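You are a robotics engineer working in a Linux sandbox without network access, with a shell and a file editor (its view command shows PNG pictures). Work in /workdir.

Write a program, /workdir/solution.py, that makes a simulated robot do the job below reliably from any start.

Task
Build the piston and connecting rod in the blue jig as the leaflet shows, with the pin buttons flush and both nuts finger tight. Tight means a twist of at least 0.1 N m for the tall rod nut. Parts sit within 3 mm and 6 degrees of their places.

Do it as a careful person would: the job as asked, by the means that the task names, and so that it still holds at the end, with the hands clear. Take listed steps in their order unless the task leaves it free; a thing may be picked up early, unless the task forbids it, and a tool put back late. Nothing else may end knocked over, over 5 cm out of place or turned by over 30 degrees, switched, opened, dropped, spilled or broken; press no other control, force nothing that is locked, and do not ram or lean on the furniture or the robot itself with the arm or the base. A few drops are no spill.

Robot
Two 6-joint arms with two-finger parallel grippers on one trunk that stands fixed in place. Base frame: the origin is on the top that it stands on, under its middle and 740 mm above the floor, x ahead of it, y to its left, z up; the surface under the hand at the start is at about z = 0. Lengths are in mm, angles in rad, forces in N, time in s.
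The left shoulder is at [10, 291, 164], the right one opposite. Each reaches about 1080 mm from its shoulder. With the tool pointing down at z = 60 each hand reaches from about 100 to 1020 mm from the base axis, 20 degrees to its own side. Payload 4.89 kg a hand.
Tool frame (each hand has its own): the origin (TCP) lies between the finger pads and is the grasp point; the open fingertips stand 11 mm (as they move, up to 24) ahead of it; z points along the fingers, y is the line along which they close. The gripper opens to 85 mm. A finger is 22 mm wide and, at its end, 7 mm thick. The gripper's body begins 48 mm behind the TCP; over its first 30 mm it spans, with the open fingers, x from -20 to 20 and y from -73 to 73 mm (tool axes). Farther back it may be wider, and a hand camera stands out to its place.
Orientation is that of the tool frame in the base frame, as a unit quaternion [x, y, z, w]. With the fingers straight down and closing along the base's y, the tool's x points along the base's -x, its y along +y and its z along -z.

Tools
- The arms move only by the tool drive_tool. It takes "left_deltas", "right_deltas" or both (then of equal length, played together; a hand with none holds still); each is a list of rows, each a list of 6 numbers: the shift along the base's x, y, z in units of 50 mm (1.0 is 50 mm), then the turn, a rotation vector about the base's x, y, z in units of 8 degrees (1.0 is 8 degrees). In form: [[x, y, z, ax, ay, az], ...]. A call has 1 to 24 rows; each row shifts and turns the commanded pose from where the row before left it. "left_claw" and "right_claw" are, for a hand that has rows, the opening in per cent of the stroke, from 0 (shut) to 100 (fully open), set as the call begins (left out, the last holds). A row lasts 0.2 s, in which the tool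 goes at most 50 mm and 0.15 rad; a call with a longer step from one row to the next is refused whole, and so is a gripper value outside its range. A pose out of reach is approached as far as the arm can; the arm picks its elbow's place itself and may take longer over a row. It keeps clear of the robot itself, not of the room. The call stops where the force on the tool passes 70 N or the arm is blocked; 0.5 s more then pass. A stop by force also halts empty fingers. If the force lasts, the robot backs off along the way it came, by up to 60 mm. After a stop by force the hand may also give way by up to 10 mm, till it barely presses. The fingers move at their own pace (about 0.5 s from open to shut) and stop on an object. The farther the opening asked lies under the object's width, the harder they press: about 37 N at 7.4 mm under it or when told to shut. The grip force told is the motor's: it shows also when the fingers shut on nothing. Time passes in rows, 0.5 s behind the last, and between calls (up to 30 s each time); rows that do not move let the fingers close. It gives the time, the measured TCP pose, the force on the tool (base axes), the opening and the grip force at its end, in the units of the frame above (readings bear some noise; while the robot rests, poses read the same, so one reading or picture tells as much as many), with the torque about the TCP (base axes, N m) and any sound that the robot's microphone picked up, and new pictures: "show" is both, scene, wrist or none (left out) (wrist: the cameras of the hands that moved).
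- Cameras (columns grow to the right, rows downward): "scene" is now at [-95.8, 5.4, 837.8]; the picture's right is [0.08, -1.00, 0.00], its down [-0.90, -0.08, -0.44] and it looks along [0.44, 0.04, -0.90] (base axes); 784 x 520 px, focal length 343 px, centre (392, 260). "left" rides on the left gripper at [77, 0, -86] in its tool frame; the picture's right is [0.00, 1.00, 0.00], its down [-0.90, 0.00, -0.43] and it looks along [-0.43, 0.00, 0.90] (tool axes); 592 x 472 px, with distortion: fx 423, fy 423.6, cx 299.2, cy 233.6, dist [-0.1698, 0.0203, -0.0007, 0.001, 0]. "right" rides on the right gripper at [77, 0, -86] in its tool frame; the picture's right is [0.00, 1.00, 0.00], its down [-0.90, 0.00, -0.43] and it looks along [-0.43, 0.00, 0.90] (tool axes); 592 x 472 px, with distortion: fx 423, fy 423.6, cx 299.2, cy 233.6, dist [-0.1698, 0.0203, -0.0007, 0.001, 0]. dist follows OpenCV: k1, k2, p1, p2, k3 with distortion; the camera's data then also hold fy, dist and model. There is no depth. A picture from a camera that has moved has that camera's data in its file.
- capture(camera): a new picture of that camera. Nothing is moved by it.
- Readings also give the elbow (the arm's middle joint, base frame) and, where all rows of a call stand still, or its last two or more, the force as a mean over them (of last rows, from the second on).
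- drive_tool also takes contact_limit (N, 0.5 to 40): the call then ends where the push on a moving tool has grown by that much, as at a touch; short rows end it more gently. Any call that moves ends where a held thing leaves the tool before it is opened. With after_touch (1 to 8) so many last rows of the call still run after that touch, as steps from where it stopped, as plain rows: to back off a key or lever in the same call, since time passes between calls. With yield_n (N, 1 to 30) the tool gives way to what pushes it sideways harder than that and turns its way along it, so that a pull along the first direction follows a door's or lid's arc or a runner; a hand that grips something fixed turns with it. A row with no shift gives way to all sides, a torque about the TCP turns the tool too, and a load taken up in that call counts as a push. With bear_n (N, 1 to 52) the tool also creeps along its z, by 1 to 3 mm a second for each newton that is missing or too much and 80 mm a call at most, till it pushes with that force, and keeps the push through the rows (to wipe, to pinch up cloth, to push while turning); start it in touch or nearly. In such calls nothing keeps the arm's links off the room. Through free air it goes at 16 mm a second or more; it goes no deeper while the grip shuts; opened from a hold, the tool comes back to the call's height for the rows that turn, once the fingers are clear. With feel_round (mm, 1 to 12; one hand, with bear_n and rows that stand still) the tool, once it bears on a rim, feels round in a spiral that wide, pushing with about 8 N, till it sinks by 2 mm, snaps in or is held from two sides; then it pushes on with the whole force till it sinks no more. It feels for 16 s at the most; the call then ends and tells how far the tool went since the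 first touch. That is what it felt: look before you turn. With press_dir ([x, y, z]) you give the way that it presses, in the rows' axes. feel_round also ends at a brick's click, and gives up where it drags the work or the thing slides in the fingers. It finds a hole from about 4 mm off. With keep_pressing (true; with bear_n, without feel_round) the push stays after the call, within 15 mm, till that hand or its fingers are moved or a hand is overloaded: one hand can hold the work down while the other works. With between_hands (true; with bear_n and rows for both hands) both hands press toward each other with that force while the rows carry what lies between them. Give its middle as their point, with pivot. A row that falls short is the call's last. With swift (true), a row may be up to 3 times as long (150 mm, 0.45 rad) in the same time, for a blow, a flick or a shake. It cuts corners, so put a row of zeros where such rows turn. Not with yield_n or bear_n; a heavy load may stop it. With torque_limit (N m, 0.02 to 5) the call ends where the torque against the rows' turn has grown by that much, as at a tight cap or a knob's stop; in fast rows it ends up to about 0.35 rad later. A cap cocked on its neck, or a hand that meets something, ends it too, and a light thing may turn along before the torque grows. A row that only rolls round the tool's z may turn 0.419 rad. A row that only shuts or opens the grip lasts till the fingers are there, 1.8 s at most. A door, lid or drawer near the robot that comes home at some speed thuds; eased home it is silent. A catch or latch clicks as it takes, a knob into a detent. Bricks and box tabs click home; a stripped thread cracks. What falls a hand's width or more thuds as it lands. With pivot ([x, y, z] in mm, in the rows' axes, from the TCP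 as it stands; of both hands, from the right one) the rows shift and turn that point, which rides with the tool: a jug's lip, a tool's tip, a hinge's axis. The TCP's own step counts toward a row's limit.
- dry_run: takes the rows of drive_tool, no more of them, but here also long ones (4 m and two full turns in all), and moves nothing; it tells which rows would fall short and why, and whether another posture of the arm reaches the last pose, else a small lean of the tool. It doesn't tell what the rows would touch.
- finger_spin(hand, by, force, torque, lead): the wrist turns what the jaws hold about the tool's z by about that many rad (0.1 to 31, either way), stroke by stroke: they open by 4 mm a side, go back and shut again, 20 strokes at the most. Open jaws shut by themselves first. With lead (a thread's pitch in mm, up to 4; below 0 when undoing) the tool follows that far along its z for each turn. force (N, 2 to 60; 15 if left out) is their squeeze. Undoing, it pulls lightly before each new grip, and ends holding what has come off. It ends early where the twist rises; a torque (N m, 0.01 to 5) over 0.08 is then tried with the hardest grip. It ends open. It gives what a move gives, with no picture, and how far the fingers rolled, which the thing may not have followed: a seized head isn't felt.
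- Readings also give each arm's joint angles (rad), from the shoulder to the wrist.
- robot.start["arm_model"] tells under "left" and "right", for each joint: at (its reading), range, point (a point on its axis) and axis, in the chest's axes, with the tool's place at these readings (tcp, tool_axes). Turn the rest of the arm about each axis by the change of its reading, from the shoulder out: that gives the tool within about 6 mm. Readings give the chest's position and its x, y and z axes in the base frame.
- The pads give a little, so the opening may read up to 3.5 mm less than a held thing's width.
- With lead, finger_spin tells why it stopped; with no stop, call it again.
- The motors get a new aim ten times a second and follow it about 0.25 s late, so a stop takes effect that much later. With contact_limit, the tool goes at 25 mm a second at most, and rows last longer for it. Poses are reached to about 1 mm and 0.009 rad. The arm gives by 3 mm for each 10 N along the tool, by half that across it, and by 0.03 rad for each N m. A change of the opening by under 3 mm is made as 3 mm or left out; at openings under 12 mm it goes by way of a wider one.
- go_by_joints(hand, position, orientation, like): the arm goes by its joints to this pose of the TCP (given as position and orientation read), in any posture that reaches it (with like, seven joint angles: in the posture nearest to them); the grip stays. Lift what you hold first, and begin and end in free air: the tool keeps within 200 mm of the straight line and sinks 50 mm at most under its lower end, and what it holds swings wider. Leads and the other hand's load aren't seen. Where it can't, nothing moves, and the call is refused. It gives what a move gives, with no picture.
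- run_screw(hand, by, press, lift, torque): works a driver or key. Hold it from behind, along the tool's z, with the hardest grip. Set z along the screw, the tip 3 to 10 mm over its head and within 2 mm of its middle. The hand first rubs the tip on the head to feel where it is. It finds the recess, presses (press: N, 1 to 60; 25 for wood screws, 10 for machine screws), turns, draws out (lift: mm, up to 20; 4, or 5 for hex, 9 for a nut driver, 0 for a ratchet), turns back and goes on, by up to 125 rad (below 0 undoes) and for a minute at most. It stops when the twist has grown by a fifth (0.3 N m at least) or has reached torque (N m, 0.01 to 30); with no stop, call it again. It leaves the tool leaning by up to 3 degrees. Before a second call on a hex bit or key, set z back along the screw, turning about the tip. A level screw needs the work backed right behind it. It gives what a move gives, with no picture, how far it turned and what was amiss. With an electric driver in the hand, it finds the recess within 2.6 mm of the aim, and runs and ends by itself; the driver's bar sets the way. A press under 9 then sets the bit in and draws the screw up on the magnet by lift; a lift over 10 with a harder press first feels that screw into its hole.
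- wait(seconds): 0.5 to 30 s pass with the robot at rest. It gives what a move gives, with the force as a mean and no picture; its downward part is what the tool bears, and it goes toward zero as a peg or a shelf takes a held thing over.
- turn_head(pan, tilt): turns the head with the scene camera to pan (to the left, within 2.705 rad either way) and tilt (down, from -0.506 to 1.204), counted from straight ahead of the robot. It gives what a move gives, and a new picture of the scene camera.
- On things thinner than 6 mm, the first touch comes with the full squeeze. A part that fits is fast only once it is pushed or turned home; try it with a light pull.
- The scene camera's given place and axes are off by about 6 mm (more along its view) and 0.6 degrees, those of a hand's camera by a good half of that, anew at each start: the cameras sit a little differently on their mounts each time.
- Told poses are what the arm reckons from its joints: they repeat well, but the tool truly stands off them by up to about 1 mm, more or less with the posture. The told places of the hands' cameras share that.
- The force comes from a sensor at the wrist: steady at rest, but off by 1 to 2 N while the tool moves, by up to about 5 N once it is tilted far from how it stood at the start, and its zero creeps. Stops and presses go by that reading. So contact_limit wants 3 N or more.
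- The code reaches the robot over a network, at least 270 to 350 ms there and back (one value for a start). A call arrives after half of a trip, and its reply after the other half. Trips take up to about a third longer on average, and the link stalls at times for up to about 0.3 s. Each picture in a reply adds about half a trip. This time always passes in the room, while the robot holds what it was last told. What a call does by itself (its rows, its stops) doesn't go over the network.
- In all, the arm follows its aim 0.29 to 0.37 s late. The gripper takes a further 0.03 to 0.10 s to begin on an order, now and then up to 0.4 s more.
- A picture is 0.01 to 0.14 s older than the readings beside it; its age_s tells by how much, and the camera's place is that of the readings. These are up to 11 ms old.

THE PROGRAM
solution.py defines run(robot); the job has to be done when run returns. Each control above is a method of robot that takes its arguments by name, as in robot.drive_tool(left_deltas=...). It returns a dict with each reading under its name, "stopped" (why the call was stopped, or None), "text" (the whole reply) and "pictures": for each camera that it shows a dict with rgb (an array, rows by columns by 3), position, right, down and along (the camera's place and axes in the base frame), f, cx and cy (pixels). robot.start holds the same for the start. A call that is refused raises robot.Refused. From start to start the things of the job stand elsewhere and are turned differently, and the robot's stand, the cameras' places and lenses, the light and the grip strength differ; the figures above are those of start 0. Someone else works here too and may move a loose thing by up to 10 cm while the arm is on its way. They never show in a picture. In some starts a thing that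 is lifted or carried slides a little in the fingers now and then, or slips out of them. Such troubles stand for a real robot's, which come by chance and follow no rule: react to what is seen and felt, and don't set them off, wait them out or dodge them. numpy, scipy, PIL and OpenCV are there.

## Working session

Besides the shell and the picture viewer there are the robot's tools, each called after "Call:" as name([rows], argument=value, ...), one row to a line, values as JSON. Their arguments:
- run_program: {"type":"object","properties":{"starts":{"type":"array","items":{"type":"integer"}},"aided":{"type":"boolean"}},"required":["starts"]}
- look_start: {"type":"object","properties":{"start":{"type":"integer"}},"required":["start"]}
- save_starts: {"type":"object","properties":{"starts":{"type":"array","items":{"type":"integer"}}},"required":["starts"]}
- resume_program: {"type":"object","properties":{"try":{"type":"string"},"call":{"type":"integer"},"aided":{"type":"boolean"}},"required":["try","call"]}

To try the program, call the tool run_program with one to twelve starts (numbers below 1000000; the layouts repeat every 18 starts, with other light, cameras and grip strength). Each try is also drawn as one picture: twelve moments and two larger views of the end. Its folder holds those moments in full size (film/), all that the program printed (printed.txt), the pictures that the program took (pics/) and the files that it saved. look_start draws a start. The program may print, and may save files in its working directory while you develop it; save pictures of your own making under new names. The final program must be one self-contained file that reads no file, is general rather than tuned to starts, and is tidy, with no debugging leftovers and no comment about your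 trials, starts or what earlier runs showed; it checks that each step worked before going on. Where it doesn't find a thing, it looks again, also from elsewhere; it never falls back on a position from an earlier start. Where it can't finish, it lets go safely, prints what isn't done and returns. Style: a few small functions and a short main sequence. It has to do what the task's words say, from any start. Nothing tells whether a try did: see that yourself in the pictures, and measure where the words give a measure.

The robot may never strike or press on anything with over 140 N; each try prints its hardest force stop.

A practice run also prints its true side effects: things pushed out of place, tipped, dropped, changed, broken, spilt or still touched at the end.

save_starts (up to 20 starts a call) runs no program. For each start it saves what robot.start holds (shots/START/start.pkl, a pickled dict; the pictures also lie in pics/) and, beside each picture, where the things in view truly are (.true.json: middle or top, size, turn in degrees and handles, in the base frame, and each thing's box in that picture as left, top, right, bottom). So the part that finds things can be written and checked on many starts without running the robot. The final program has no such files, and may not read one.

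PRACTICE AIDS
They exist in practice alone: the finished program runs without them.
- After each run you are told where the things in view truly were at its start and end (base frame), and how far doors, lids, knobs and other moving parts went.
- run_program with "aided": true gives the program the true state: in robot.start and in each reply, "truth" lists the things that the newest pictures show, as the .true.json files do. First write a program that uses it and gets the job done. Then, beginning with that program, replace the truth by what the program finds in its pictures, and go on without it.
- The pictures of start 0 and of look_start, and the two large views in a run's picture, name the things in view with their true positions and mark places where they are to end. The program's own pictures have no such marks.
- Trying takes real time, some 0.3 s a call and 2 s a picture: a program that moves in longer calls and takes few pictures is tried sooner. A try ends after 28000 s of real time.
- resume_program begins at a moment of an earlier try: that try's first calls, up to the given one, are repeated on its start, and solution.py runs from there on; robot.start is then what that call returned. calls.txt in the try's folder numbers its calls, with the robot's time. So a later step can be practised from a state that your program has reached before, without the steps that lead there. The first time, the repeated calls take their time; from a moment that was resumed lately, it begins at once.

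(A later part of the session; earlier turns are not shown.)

View /workdir/work/m.png

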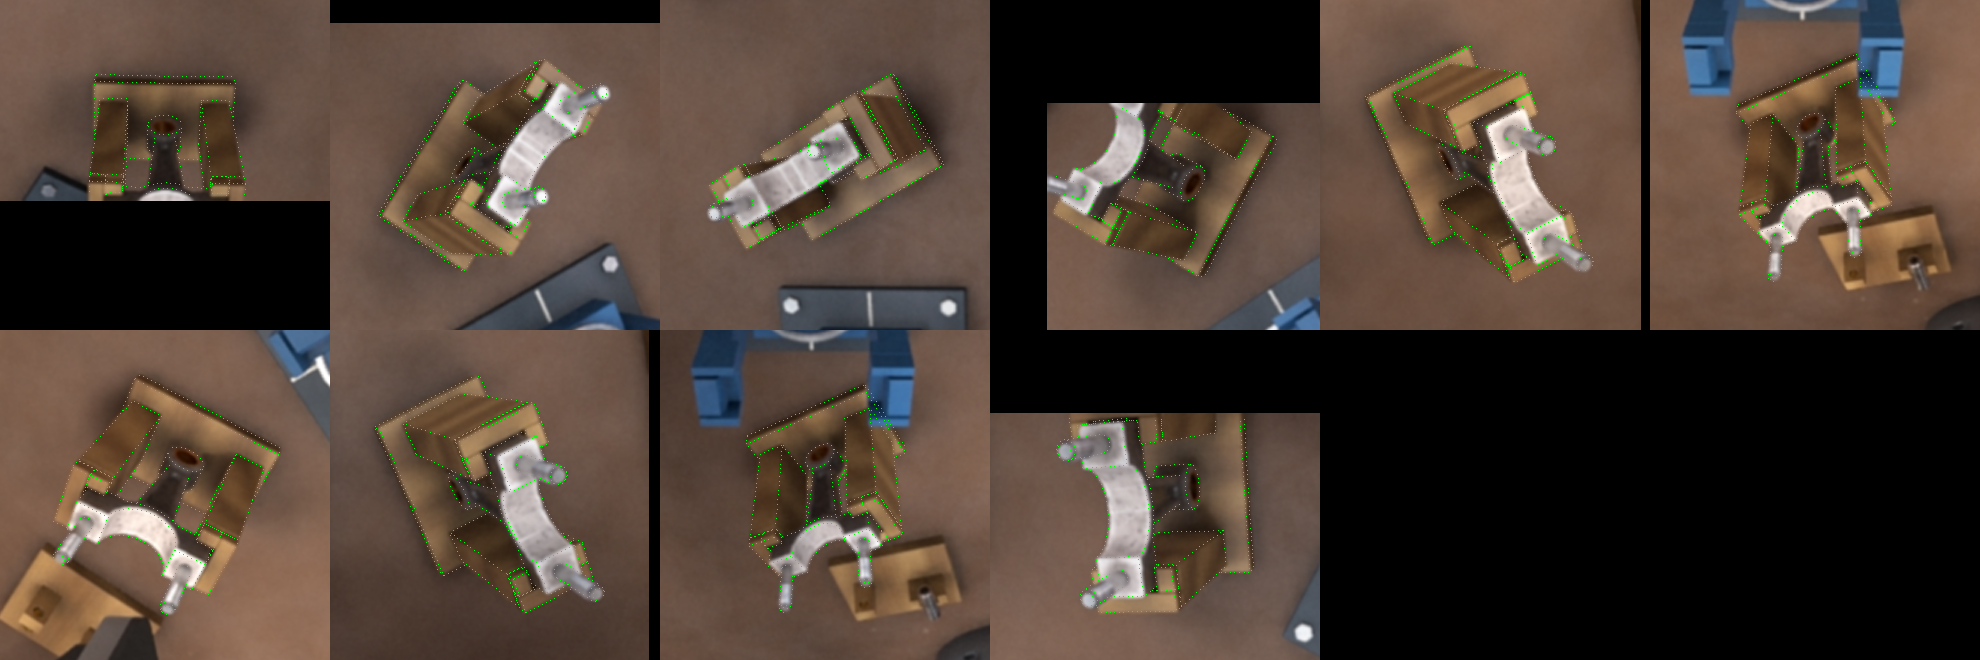

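```bash
cd /workdir; ls; ls src work; wc -l src/*.py; cat src/build.sh; cat src/10_geometry.py src/20_models.py
```

```text
pics
runs
shots
solution.py
src
start0
work
src:
10_geometry.py
20_models.py
25_robot.py
30_vision.py
35_search.py
40_arms.py
build.sh

work:
FE.pkl
a.txt
b.txt
bear.pkl
body.pkl
cal.pkl
cap.pkl
data.py
exp1.py
exp2.py
exp3.py
exp4.py
exp5.py
exp6.py
exp7.py
exp8.py
exp_arm.py
explore1.py
explore2.py
explore3.py
fit_body.py
fit_body2.py
fit_body3.py
fit_body4.py
geo.py
jig.pkl
joint.pkl
kin.py
lib0.py
m.png
m2.png
m_all.py
m_jig.py
m_joint.py
mont.py
nut.pkl
offline.py
pin.pkl
pis.pkl
rod.pkl
scenes0.png
scenes1.png
sol_kin.py
t_cal.py
t_cal2.py
t_cal3.py
t_dbg.py
t_det.py
things0.pkl
things1.pkl
things10.pkl
things11.pkl
things12.pkl
things13.pkl
things14.pkl
things15.pkl
things16.pkl
things17.pkl
things2.pkl
things3.pkl
things4.pkl
things5.pkl
things6.pkl
things7.pkl
things8.pkl
things9.pkl
  173 src/10_geometry.py
  126 src/20_models.py
  144 src/25_robot.py
  143 src/30_vision.py
  202 src/35_search.py
  179 src/40_arms.py
  967 total
#!/bin/sh
# usage: build.sh [dev|final] [extra main file]
cd /workdir/src
mode=$1; shift
if [ $# -gt 0 ]; then cat [1-8]*.py "$@" > /tmp/sol.py; else cat [1-9]*.py > /tmp/sol.py; fi
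if [ "$mode" = final ]; then grep -v '# dev$' /tmp/sol.py > ../solution.py; else cp /tmp/sol.py ../solution.py; fi
cd ..; python3 -c "import solution" && wc -l solution.py
"""Builds the piston and connecting rod in the blue jig, in the leaflet's order.

Lengths are in mm and angles in degrees; a pose is a 4 x 4 matrix. In the frames of the jig and of
the parts, x runs from tower to tower, y along the white line and z up.
"""
import heapq
from collections import namedtuple
from functools import cache, cached_property
from itertools import islice, product

import cv2
import numpy as np
from numpy.linalg import inv, norm
from scipy.spatial import Delaunay, KDTree
from scipy.spatial.distance import cdist
from scipy.spatial.transform import Rotation


class Setback(Exception):
    """Something went wrong that another attempt may put right."""


class Unfinished(Exception):
    """The job cannot go on."""


# ---------------------------------------------------------------- poses

def frame(position=(0, 0, 0), axes=np.eye(3)):
    pose = np.eye(4)
    pose[:3, :3], pose[:3, 3] = axes, position
    return pose


def shift(x=0, y=0, z=0):
    return frame((x, y, z))


def twist(v):
    """The pose for a shift v[:3] and a rotation vector v[3:]."""
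    return frame(v[:3], cv2.Rodrigues(np.radians(np.asarray(v[3:], float)))[0])


def turn(axis, angle):
    return twist(np.eye(6)[3 + "xyz".index(axis)] * angle)


def step_between(a, b):
    """The shift and the rotation vector, along the base's axes, that lead from pose a to pose b."""
    return np.r_[b[:3, 3] - a[:3, 3], np.degrees(Rotation.from_matrix(b[:3, :3] @ a[:3, :3].T).as_rotvec())]


def stepped(pose, step):
    return frame(pose[:3, 3] + step[:3], twist(step)[:3, :3] @ pose[:3, :3])


def apart(a, b):
    """The distance and the angle between two poses."""
    step = step_between(a, b)
    return norm(step[:3]), norm(step[3:])


def line(a, b, pace=45):
    """The poses on the straight way from a to b, each a row of the drive tool from the last."""
    step = step_between(a, b)
    count = int(max(1, np.ceil(norm(step[:3]) / pace), np.ceil(norm(step[3:]) / 8.2)))
    return [stepped(a, step * k / count) for k in range(1, count + 1)]


def raised(pose, height):
    return shift(z=max(height - pose[2, 3], 0)) @ pose


def apply(pose, points):
    return np.asarray(points, float) @ pose[:3, :3].T + pose[:3, 3]


def unit(v):
    return v / (norm(v, axis=-1, keepdims=True) + 1e-12)


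def heading(v):
    return np.degrees(np.arctan2(v[1], v[0]))


def wrap(angle, period=360):
    return (angle + period / 2) % period - period / 2


# ---------------------------------------------------------------- shapes

class Shape:
    """A solid, as edges (two ends, the normals of the two faces) and as triangles that hide things."""

    def __init__(self, edges=(), sharp=(), triangles=()):
        self.edges = np.asarray(edges, float).reshape(-1, 4, 3)
        self.sharp = np.asarray(sharp, bool)
        self.triangles = np.asarray(triangles, float).reshape(-1, 3, 3)

    def __add__(self, other):
        return Shape(np.r_[self.edges, other.edges], np.r_[self.sharp, other.sharp],
                     np.r_[self.triangles, other.triangles])

    def at(self, pose):
        edges = self.edges @ pose[:3, :3].T
        edges[:, :2] += pose[:3, 3]
        return Shape(edges, self.sharp, apply(pose, self.triangles))

    def twice(self):
        return self + self.at(turn("z", 180))

    def cloud(self, gap):
        """Points about `gap` apart all over the skin."""
        a, b, c = self.triangles.transpose(1, 0, 2)
        corners = np.repeat(self.triangles, 1 + (2 * norm(np.cross(b - a, c - a), axis=1) / gap ** 2).astype(int), 0)
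        points = np.einsum("ij,ijk->ik", np.random.default_rng(0).dirichlet([0.6] * 3, len(corners)), corners)
        return points[np.unique(np.round(points / gap) @ (1e8, 1e4, 1), return_index=True)[1]]


def loft(rings, ends=True):
    """The skin over closed outlines that run anticlockwise as seen from the last of them."""
    a = np.asarray(rings, float)
    b = np.roll(a, -1, 1)
    side = unit(np.cross(b[1:] - a[:-1], a[1:] - b[:-1]))
    axis = unit(np.cross(a - a.mean(1, keepdims=True), b - a).sum((0, 1)))
    end = np.broadcast_to(axis, a[:1].shape)
    face = np.r_[-end, side, end]
    edges = np.r_[np.stack([a, b, face[:-1], face[1:]], 2).reshape(-1, 4, 3),
                  np.stack([a[:-1], a[1:], side, np.roll(side, 1, 1)], 2).reshape(-1, 4, 3)]
    triangles = [np.stack([a[:-1], b[:-1], b[1:]], 2), np.stack([a[:-1], b[1:], a[1:]], 2)]
    for ring in (a[0], a[-1]) if ends else ():
        flat = (ring @ np.linalg.svd(axis[None])[2][1:].T).astype(np.float32)
        triangles += [ring[t] for t in Delaunay(flat, qhull_options="QJ").simplices
                      if cv2.pointPolygonTest(flat, flat[t].mean(0).tolist(), False) > 0]
    sharp = (edges[:, 2] * edges[:, 3]).sum(1) < np.cos(np.radians(35))
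    return Shape(edges, sharp, np.concatenate([t.reshape(-1, 3, 3) for t in triangles]))


def box(x0, x1, y0, y1, z0, z1):
    return loft([[(x0, y0, z), (x1, y0, z), (x1, y1, z), (x0, y1, z)] for z in (z0, z1)])


def arc(radius, start, end, count):
    return [(radius * np.cos(a), radius * np.sin(a)) for a in np.radians(np.linspace(start, end, count))]


def lathe(profile, sides=24, ends=True):
    """A (radius, z) profile turned about z."""
    return loft([[(x, y, z) for x, y in arc(r, 0, 360, sides + 1)[:-1]] for r, z in profile], ends)


def slab(outline, y0, y1):
    """An anticlockwise (x, z) outline drawn out along y."""
    return loft([[(x, y, z) for x, z in outline] for y in (y1, y0)])


def bar(a, b, radius):
    """A round bar from a to b with its ends drawn out."""
    along = np.linalg.svd((b - a)[None])[2][::-1].T
    length = (b - a) @ along[:, 2]
    ends = sorted([-0.7 * radius * np.sign(length), length + 0.7 * radius * np.sign(length)])
    return lathe([(radius, z) for z in ends], 8).at(frame(a, along))


def stroke(points, normals):
    """A line on a face: a painted mark or a hole's rim."""
    points = np.asarray(points, float)
    normals = np.broadcast_to(normals, points.shape)[:-1]
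    return Shape(np.stack([points[:-1], points[1:], normals, normals], 1), np.ones(len(normals)))


def rim(radius, z, facing=1):
    return stroke([(x, y, z) for x, y in arc(radius, 0, 360, 21)], (0, 0, facing))


# ---------------------------------------------------------------- the things of the job

ALONG_Y = turn("x", -90)
PISTON_RADIUS, PIN_HALF, STUD_X, STUD_TOP, CAP_SEAT = 28.0, 21.2, 28.6, 33.2, 19.8
JIG_FLOOR, PIN_LEVEL, SPLIT_LEVEL = 36.0, 62.9, 151.0


def jig_shape():
    cheek = [(10.5, 131), (16.9, 131), (16.9, 142.8), (12.5, 142.8), (10.5, 138.2)]
    half = (slab([(35.6, 10), (50, 10), (50, 131), (31.1, 131), (31.1, 120.1), (35.6, 120.1)], -16.9, 16.9)
            + slab([(37.6, 131), (50, 131), (50, 142.8), (39.7, 142.8), (37.6, 138.2)], -10.5, 10.5)
            + slab(cheek, 31.1, 50).at(turn("z", -90)) + slab(cheek, -50, -31.1).at(turn("z", 90)))
    for side in (-1, 1):
        half += lathe([(5.8, 10), (5.8, 13.8)], 6).at(shift(55.4, side * 51.3))
        half += stroke([(side * 1.2, 35.2, 10.05), (side * 1.2, 61, 10.05)], (0, 0, 1))
    return (half.twice() + box(-65.6, 65.6, -61.8, 61.8, 0, 10) + box(-35.1, 35.1, -35.1, 35.1, 10, JIG_FLOOR)
            + lathe([(33.9, JIG_FLOOR), (33.9, 41.9), (30, 41.9), (30, JIG_FLOOR)], 40, False))


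def piston_shape():
    x, z = np.array(arc(8.2, 0, 360, 25)).T
    y = np.sqrt(PISTON_RADIUS ** 2 - x * x)
    boss = lathe([(7.5, 10.6), (12, 10.6), (12, 24.6)], 20, False).at(shift(z=26.9) @ ALONG_Y)
    bore = stroke(np.c_[x, y + 0.05, z + 26.9], unit(np.c_[x, y, 0 * x]))
    wall = lathe([(PISTON_RADIUS, 0), (PISTON_RADIUS, 48), (24.6, 48), (24.6, 8)], 40, False)
    return wall + (boss + bore).twice() + Shape(triangles=lathe([(27, 0), (27, 8)], 12).triangles)


def rod_shape():
    big_end = slab([(-37, 0), (-37, -19.8)] + arc(24.5, 234, 306, 7) + [(37, -19.8), (37, 0)]
                   + arc(19.2, 360, 180, 15), -10, 10)
    shank = slab([(-11.8, -22), (-7, -79), (7, -79), (11.8, -22)], -5.5, 5.5)
    eye = lathe([(8, -9.2), (12.1, -9.2), (12.1, 9.2), (8, 9.2)], 20, False).at(shift(z=-88) @ ALONG_Y)
    stud = lathe([(3.85, 0), (3.85, STUD_TOP - 1.5), (2.75, STUD_TOP)], 14).at(shift(STUD_X))
    return big_end + shank + eye + stud.twice()


def pin_shape():
    profile = [(4.2, -PIN_HALF), (6.4, -PIN_HALF), (7.05, 1.4 - PIN_HALF)]
    return lathe(profile + [(r, -z) for r, z in profile[::-1]], 24, False).at(ALONG_Y) + Shape(
        triangles=lathe([(6, 2 - PIN_HALF), (6, PIN_HALF - 2)], 8).at(ALONG_Y).triangles)


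def shell_shape():
    def band(inner, outer, y0, y1):
        return slab(arc(outer, 180, 360, 15) + arc(inner, 360, 180, 15), y0, y1)
    return band(16.9, 19, -11.1, 11.1) + band(16.9, 23.5, 11.1, 12.6).twice()


def cap_shape():
    half = [(36.7, 0), (36.7, CAP_SEAT)] + arc(24.8, 53, 69, 3) + [(8.9, 34.8)]
    holes = (rim(4.4, CAP_SEAT + 0.05) + rim(4.4, -0.05, -1)).at(shift(STUD_X)).twice()
    return slab(half + [(-x, z) for x, z in half[::-1]] + arc(19, 180, 0, 15), -9.8, 9.8) + holes


def nut_shape():
    hexagon = lathe([(7.55, 2), (7.55, 15.4)], 6)
    return lathe([(8.3, 0), (8.3, 1.5), (6.5, 2.3)], 20) + hexagon + rim(4.1, 15.45) + rim(4.1, -0.05, -1)


def rack_shape():
    post = (box(27.3, 47.9, -19.7, 19.7, 9.8, 95) + box(38, 47.9, -19.7, 19.7, 95, 102)
            + box(27.3, 38, 11.7, 19.7, 95, 102) + box(27.3, 38, -19.7, -11.7, 95, 102))
    return box(-52, 52, -34, 34, 0, 9.8) + post.twice()


def vee_block(x, y, half, top, mouth, thick):
    outline = [(-half, 12), (half, 12), (half, top), (mouth, top), (0, top - mouth), (-mouth, top), (-half, top)]
    return slab(outline, -thick / 2, thick / 2).at(shift(x, y))


def button_post(x, y):
    return box(x - 9, x + 9, y - 6, y + 6, 12, 47)


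SHAPES = {
    "jig": jig_shape(),
    "rack": rack_shape(),
    "pin board": box(-55, 55, -48, 48, 0, 12) + vee_block(28, 0, 17, 37.4, 9, 12) + button_post(-30, 12.2),
    "bearing board": (box(-85, 85, -95, 95, 0, 12) + vee_block(45, 55, 26.8, 39.3, 18.7, 14)
                      + vee_block(45, -5, 29, 38.7, 21, 14) + button_post(-55, 72.4)),
    "leaflet": slab([(-96, 4), (80, 4), (60, 269), (56, 269)], -210, 210),
    "piston": piston_shape(),
    "rod": rod_shape(),
    "pin": pin_shape(),
    "button": lathe([(7, 0), (7, 5), (4, 5), (4, 17)], 20).at(ALONG_Y),
    "shell": shell_shape(),
    "gauge": lathe([(16.7, -13), (16.7, 13)], 32).at(ALONG_Y),
    "cap": cap_shape(),
    "nut": nut_shape(),
}

# Where the holders keep their parts.
KEPT = {
    "rod": ("rack", shift(z=114.5)),
    "pin": ("pin board", shift(28, 0, 38.3)),
    "first button": ("pin board", shift(-30, 0.2, 37.6) @ turn("x", 4)),
    "second button": ("bearing board", shift(-55, 60.4, 37.6) @ turn("x", 4)),
    "lower shell": ("bearing board", shift(45, -5, 44.3)),
    "gauge": ("bearing board", shift(45, 55, 44.3)),
    "upper shell": ("bearing board", shift(45, -60, 12) @ turn("y", 180)),
}


def kind_of(name):
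    return name if name in SHAPES else name.split()[-1]


def shape_of(name):
    return SHAPES[kind_of(name)]


@cache
def skin(kind, fine):
    """Balls (x, y, z, radius) that cover a thing: mere points if fine, else few and with some slack."""
    size = norm(np.ptp(SHAPES[kind].triangles, axis=(0, 1)))
    gap = max(1.2, size / 150) if fine else max(7, size / 25)
    points = SHAPES[kind].cloud(gap)
    return np.c_[points, np.full(len(points), 0 if fine else 0.6 * gap)]


def skin_at(name, pose, fine=False):
    balls = skin(kind_of(name), fine)
    return np.c_[apply(pose, balls[:, :3]), balls[:, 3]]
```

```bash
cd /workdir; cat src/25_robot.py src/40_arms.py
```

```text
# ---------------------------------------------------------------- the robot's shape

SIDES = {"left": 1, "right": -1}
ARM_BASE = np.array([60.0, 420.0, 164.0])
UPPER_ARM, FOREARM, SIDE_STEP, WRIST_LINK, HAND_LENGTH, WIDE_OPEN = 425, 392, 134, 100, 242, 85
DOWN = turn("y", 180)
CAMERA = frame((77, 0, -86), np.array([[0, 1, 0], [-0.9019, 0, -0.432], [-0.432, 0, 0.9019]]).T)
MAST = [(np.array(a, float), np.array(b, float), radius) for a, b, radius in (
    ((0, 0, 0), (-10, 0, 55), 52), ((-40, 0, 98), (56, 0, 98), 28), ((11, 0, 107), (-170, 0, 830), 20))]
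TABLE = np.array([[0, 0, -1e8, 1e8]])


def tip_reach(opening):
    """How far the fingertips stand ahead of the TCP."""
    return np.sqrt(57.5 ** 2 - (opening / 2 - 5.5) ** 2) - 33


def hand_boxes(opening):
    """Half of the hand, as x, y and z ranges in the tool's frame: pad, its back, knuckle, palm, camera."""
    y, tip = opening / 2, tip_reach(opening)
    return np.array([(-11, 11, y, y + 7.5, tip - 37.5, tip), (-7.5, 7.5, y + 7.5, y + 13.5, tip - 45, tip - 6),
                     (-19, 19, y + 2, y + 33, tip - 60, tip - 40), (-20, 20, 0, max(62, y + 31), -80, -48),
                     (-55, 101, 0, 16, -120, -84)])


def finger_shape(opening):
    """What the hand's own camera sees of it."""
    y, tip = opening / 2, tip_reach(opening)
    link = loft([[(x, b + d, z) for x, d in ((-20, 0), (20, 0), (20, 24), (-20, 24))]
                 for b, z in ((3, -80), (y + 1, tip - 40))])
    return (box(*hand_boxes(opening)[0]) + box(-8, 8, y + 7.5, y + 14.5, tip - 40, tip - 5)
            + box(-19, 19, y + 2, y + 35, tip - 60, tip - 36) + link).twice()


def mirrored(pose, side):
    mirror = np.diag([1, SIDES[side], 1, 1])
    return mirror @ pose @ mirror


def posture_of(side, pose):
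    """The arm's swing, the wrist's reach and height from the shoulder, and the hand's pitch, lean and roll."""
    pose = mirrored(pose, side)
    x, z = pose[:3, 0], pose[:3, 2]
    wrist = pose[:3, 3] - HAND_LENGTH * z - ARM_BASE
    swing = np.arctan2(wrist[1], wrist[0]) + np.arcsin(min(SIDE_STEP / norm(wrist[:2]), 1))
    ahead, outward = np.array([[np.cos(swing), np.sin(swing), 0], [-np.sin(swing), np.cos(swing), 0]])
    link = unit(np.cross(z, outward))
    wrist -= WRIST_LINK * link
    hand = np.arctan2(-link[2], link @ ahead), np.arcsin(z @ outward), np.arctan2(np.cross(link, x) @ z, -link @ x)
    return np.r_[np.degrees(swing), wrist @ ahead, wrist[2], np.degrees(hand)]


def pose_of(side, posture):
    swing, reach, height, pitch, lean, roll = posture
    wrist = frame(ARM_BASE) @ turn("z", swing) @ shift(reach, -SIDE_STEP, height) @ turn("y", pitch)
    hand = shift(WRIST_LINK) @ turn("x", lean) @ turn("z", roll) @ DOWN @ shift(z=HAND_LENGTH)
    return mirrored(wrist @ hand, side)


def within_range(posture):
    swing, reach, height, _, _, roll = posture
    return abs(swing) < 165 and abs(roll) < 171 and reach > 0 and 157 < np.hypot(reach, height) < 795


def links(side, pose):
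    """The arm as bars (two ends, radius): base, shoulder, upper arm, elbow, forearm, wrist, hand."""
    swing, reach, height = posture_of(side, pose)[:3]
    span = np.hypot(reach, height)
    rise = np.arctan2(height, reach) + np.arccos(
        np.clip((UPPER_ARM ** 2 + span ** 2 - FOREARM ** 2) / (2 * UPPER_ARM * span), -1, 1))
    x, z = UPPER_ARM * np.cos(rise), UPPER_ARM * np.sin(rise)
    joints = [(0, 0, -164), (0, 0, 0), (0, -138, 0), (x, -138, z), (x, -7, z), (reach, -7, height),
              (reach, -SIDE_STEP, height)]
    joints = np.r_[apply(frame(ARM_BASE) @ turn("z", swing), joints) * (1, SIDES[side], 1),
                   apply(pose, [(0, 0, -HAND_LENGTH), (0, 0, -115)])]
    hand = apply(pose, [(0, -48, -52), (0, 48, -52), (-30, 0, -100), (82, 0, -100), (0, 0, -52), (0, 0, 5)])
    return list(zip(joints, joints[1:], (75, 64, 55, 60, 45, 42, 42, 40))) + list(zip(hand[::2], hand[1::2], [24] * 3))


def balls_along(bars):
    return np.concatenate([np.linspace(np.r_[a, radius], np.r_[b, radius], 2 + int(norm(b - a) / radius))
                           for a, b, radius in bars])


def box_gap(boxes, pose, balls):
    """The least distance from the boxes of a hand at `pose`, and their mirror images, to the balls."""
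    points = (balls[:, :3] - pose[:3, 3]) @ pose[:3, :3]
    points[:, 1] = abs(points[:, 1])
    out = np.maximum(boxes[:, None, 0::2] - points, points - boxes[:, None, 1::2])
    return (norm(np.maximum(out, 0), axis=2) + np.minimum(out.max(2), 0) - balls[:, 3]).min(initial=99)


def ball_gap(some, others):
    return (cdist(some[:, :3], others[:, :3]) - some[:, 3:] - others[:, 3]).min(initial=99)


class Room:
    """What one arm has to keep clear of: the things, the mast, the other arm and itself."""

    def __init__(self, side, things, other_links):
        self.side, self.things = side, things
        self.robot = balls_along(MAST + other_links)
        self.rough = np.concatenate([TABLE] + [skin_at(*thing) for thing in things.items()])

    @cached_property
    def fine(self):
        return KDTree(np.concatenate([np.zeros((0, 3))] + [skin_at(*thing, True)[:, :3] for thing in self.things.items()]),
                      balanced_tree=False)

    def clearance(self, pose, opening, load=None):
        """How near the hand and its load come to the things; -99 where the arm cannot stand so."""
        if not within_range(posture_of(self.side, pose)):
            return -99
        boxes, bars = hand_boxes(opening), links(self.side, pose)
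        arm = balls_along(bars[2:8])[3:]
        whole = boxes if load is None else np.r_[boxes, [load]]
        if min(box_gap(whole, pose, np.r_[self.robot, balls_along(bars[:3])]), ball_gap(arm, self.robot)) < 12:
            return -99
        near = self.rough[norm(self.rough[:, :3] - pose[:3, 3], axis=1) - self.rough[:, 3] < 220]
        fingers = box_gap(boxes[:2], pose, near)
        if fingers < 4:
            points = self.fine.data[self.fine.query_ball_point(pose[:3, 3], 32 + opening / 2)]
            fingers = box_gap(boxes[:2], pose, np.r_[TABLE, np.c_[points, np.zeros(len(points))]])
        return min(fingers, box_gap(whole[2:], pose, near), ball_gap(arm, self.rough[::3]))

    def route(self, start, goal, opening, load=None):
        """The lowest clear way up, across and down to the goal, or None."""
        for height in np.arange(min(start[2, 3], goal[2, 3]), 600, 30):
            top = raised(goal, height)
            way = [raised(start, height)] + across_to(self.side, raised(start, height), top)
            if all(self.clearance(pose, opening, load) > 22 for pose in way[len(way) // 2::-1] + way[len(way) // 2:]):
                clear = all(self.clearance(pose, opening, load) > 0 for pose in line(top, goal, 30))
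                return way + [top, goal] if clear else None
        return None


def across_to(side, start, goal):
    """The poses on the way from posture to posture, which leads round the base and unwinds the wrist."""
    a, b = posture_of(side, start), posture_of(side, goal)
    poses = [pose_of(side, posture) for posture in np.linspace(a, b, 9)]
    count = max(max(apart(p, q) / np.array([44, 8])) for p, q in zip(poses, poses[1:]))
    return [pose_of(side, posture) for posture in np.linspace(a, b, 2 + int(8 * count))[1:]]


# ---------------------------------------------------------------- moving and looking

ROW_UNITS = np.array([50, 50, 50, 8, 8, 8])
ASIDE, FAR_ASIDE = 20, 120


class Arm:
    """One arm, with what it was last told, what it holds and how its camera sits."""

    def __init__(self, robot, side):
        self.robot, self.side, self.reading = robot, side, robot.start
        self.aim, self.opening = self.pose, self.width
        self.mount = np.eye(4)
        self.holds = self.grip = self.post = None
        self.parked = 0

    @property
    def pose(self):
        axes = Rotation.from_quat(self.reading[self.side + "_orientation"]).as_matrix()
        return frame(self.reading[self.side + "_position"], axes)

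    @property
    def width(self):
        return self.reading[self.side + "_width"]

    @property
    def load(self):
        """The box about the held part, in the tool's frame."""
        return None if self.holds is None else load_box(self.holds, self.grip)

    def rows(self, poses):
        steps = [step_between(a, b) / ROW_UNITS for a, b in zip([self.aim] + poses, poses)]
        return {self.side + "_deltas": np.array(steps).tolist()}

    def drive(self, poses, opening=None, **limits):
        """Plays one row for each pose. Gives the reason if the robot stopped."""
        self.opening = self.opening if opening is None else min(opening, WIDE_OPEN)
        claw = {self.side + "_claw": 100 * self.opening / WIDE_OPEN} if opening is not None else {}
        self.reading = self.robot.drive_tool(**self.rows(poses), **claw, **limits)
        self.parked, miss = 0, step_between(poses[-1], self.pose)
        lost = self.reading["stopped"] or norm(miss[:3]) > 3 or norm(miss[3:]) > 2
        self.aim = self.pose if lost else stepped(poses[-1], miss * (0 if limits else 0.5))
        return self.reading["stopped"]

    def glide(self, poses, pace=45, opening=None, **limits):
        """Moves through the poses on straight lines. Gives the reason if the robot stopped."""
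        poses = [p for a, b in zip([self.aim] + poses, poses) for p in line(a, b, pace)]
        while poses:
            poses = line(self.aim, poses[0], 49) + poses[1:]
            if self.drive(poses[:24], opening, **limits):
                return self.reading["stopped"]
            poses = poses[24:]
        return None

    def move(self, poses, pace=45, opening=None, **limits):
        """Glides to the last pose, or raises a setback."""
        stopped = self.glide(poses, pace, opening, **limits)
        if stopped or apart(self.pose, poses[-1])[0] > 5:
            raise Setback(f"the {self.side} arm did not get there ({stopped or 'it fell short'})")

    def settle(self, pose):
        for _ in range(2):
            if any(np.greater(apart(self.pose, pose), (0.6, 0.5))):
                self.move([pose], 10)

    def set_jaws(self, opening):
        self.drive([self.aim], opening)

    def fault(self, poses):
        """Why the arm could not go through the poses, if so."""
        try:
            reply = self.robot.dry_run(**self.rows(poses))
        except self.robot.Refused as refusal:
            return str(refusal)
        return None if "every row is in reach" in reply else reply["text"]


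def load_box(name, grip):
    points = skin_at(name, inv(grip))[:, :3]
    return np.c_[points.min(0) - 2, points.max(0) + 2].ravel()


class Cell:
    """The two arms and what is known of the things about them."""

    def __init__(self, robot):
        self.robot = robot
        self.arms = [Arm(robot, side) for side in SIDES]
        self.things, self.last_seen = {}, {}
        self.kept, self.built = set(KEPT), []

    def other(self, arm):
        return self.arms[arm is self.arms[0]]

    def free_arms(self):
        return [arm for arm in self.arms if arm.post is None]

    def other_place(self, arm, swing):
        """Where the other hand will be once it has been asked to swing aside."""
        other = self.other(arm)
        stays = other.post is not None or other.parked >= swing
        return other.aim if stays else pose_of(other.side, (swing, 330, 600, 0, 0, 0))

    def room(self, arm, swing=FAR_ASIDE):
        return Room(arm.side, dict(self.things), links(self.other(arm).side, self.other_place(arm, swing)))

    def solid(self, without=()):
        """All known things as one shape."""
        return sum((shape_of(name).at(pose) for name, pose in self.things.items() if name not in without), Shape())

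    def look(self, arm):
        view = View(self.robot.capture(camera=arm.side)["pictures"][arm.side])
        view.arm, view.opening, view.tool = arm, arm.width, view.told @ inv(CAMERA)
        view.pose = view.told @ arm.mount
        bars = MAST + links(arm.side, arm.pose)[:3] + links(self.other(arm).side, self.other(arm).pose)
        view.blind = sum((bar(*link) for link in bars), finger_shape(arm.width).at(view.tool)).triangles
        return view


def follow(arm, route, opening=None):
    """Goes up first, so that the corner is not cut and the jaws open in free air."""
    if apart(arm.aim, route[0])[0] > 3:
        arm.move(route[:1])
    arm.move(route[1:], opening=opening)


def park(cell, arm, swing):
    goal = cell.other_place(cell.other(arm), swing)
    if goal is not arm.aim:
        route = cell.room(arm, swing=0).route(arm.aim, goal, arm.width, arm.load)
        if route is None:
            raise Setback(f"the {arm.side} arm has no way out")
        follow(arm, route)
        arm.parked = swing


def travel(cell, arm, goal, opening=None, then=()):
    """Takes the hand to the goal, provided that it can go on to the poses in `then`. Tells whether it did."""
    widest = max(arm.width, opening or 0)
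    for swing in (ASIDE, FAR_ASIDE):
        room = cell.room(arm, swing)
        route = room.route(arm.aim, goal, widest, arm.load)
        if route is None or any(room.clearance(pose, opening or widest) == -99 for pose in then):
            continue
        park(cell, cell.other(arm), swing)
        trial = route[:1] + route[-2:0:-(len(route) // 5 + 1)][::-1] + [goal]
        for pose in then:
            leg = across_to(arm.side, trial[-1], pose)
            trial += leg[::-max(len(leg) // 4 + 1, 6)][::-1]
        fault = arm.fault(trial[:24])
        if fault is None:
            follow(arm, route, opening)
            return True
        if "other arm" not in fault:
            break
    return False


def look_at(cell, target, distance, yaw=None, slant=0):
    """A picture of the target, taken as nearly as can be with the hand at this yaw and the sight at this slant."""
    options, cover = [], cell.solid().triangles
    for arm in cell.free_arms():
        room = cell.room(arm)
        for turned, slanted in product(range(0, 360, 30), {slant, 0, 20, 35}):
            sight = frame(target) @ turn("z", turned) @ turn("y", -slanted) @ shift(z=distance)
            pose = sight @ turn("y", 15) @ DOWN @ frame(-CAMERA[:3, 3])
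            posture = posture_of(arm.side, pose)
            change = abs(posture[5] - posture_of(arm.side, arm.aim)[5]) / 8 if yaw is None else abs(wrap(turned - yaw))
            cost = change + abs(slanted - slant) + 0.2 * max(-target[1] * SIDES[arm.side], 0) + 40 * bool(arm.parked)
            options.append((cost, len(options), arm, room, pose, sight[:3, 3]))
    for _, _, arm, room, pose, eye in sorted(options):
        robot = np.r_[room.robot, balls_along(links(arm.side, pose)[:3])]
        sight = np.linspace(np.r_[target, 0] + 0.1 * np.r_[eye - target, 0], np.r_[eye, 0], 12)
        if (room.clearance(pose, WIDE_OPEN) > 22 and ball_gap(sight, robot) > 10
                and travel(cell, arm, pose, WIDE_OPEN)):
            return [cell.look(arm)]
    return []
```

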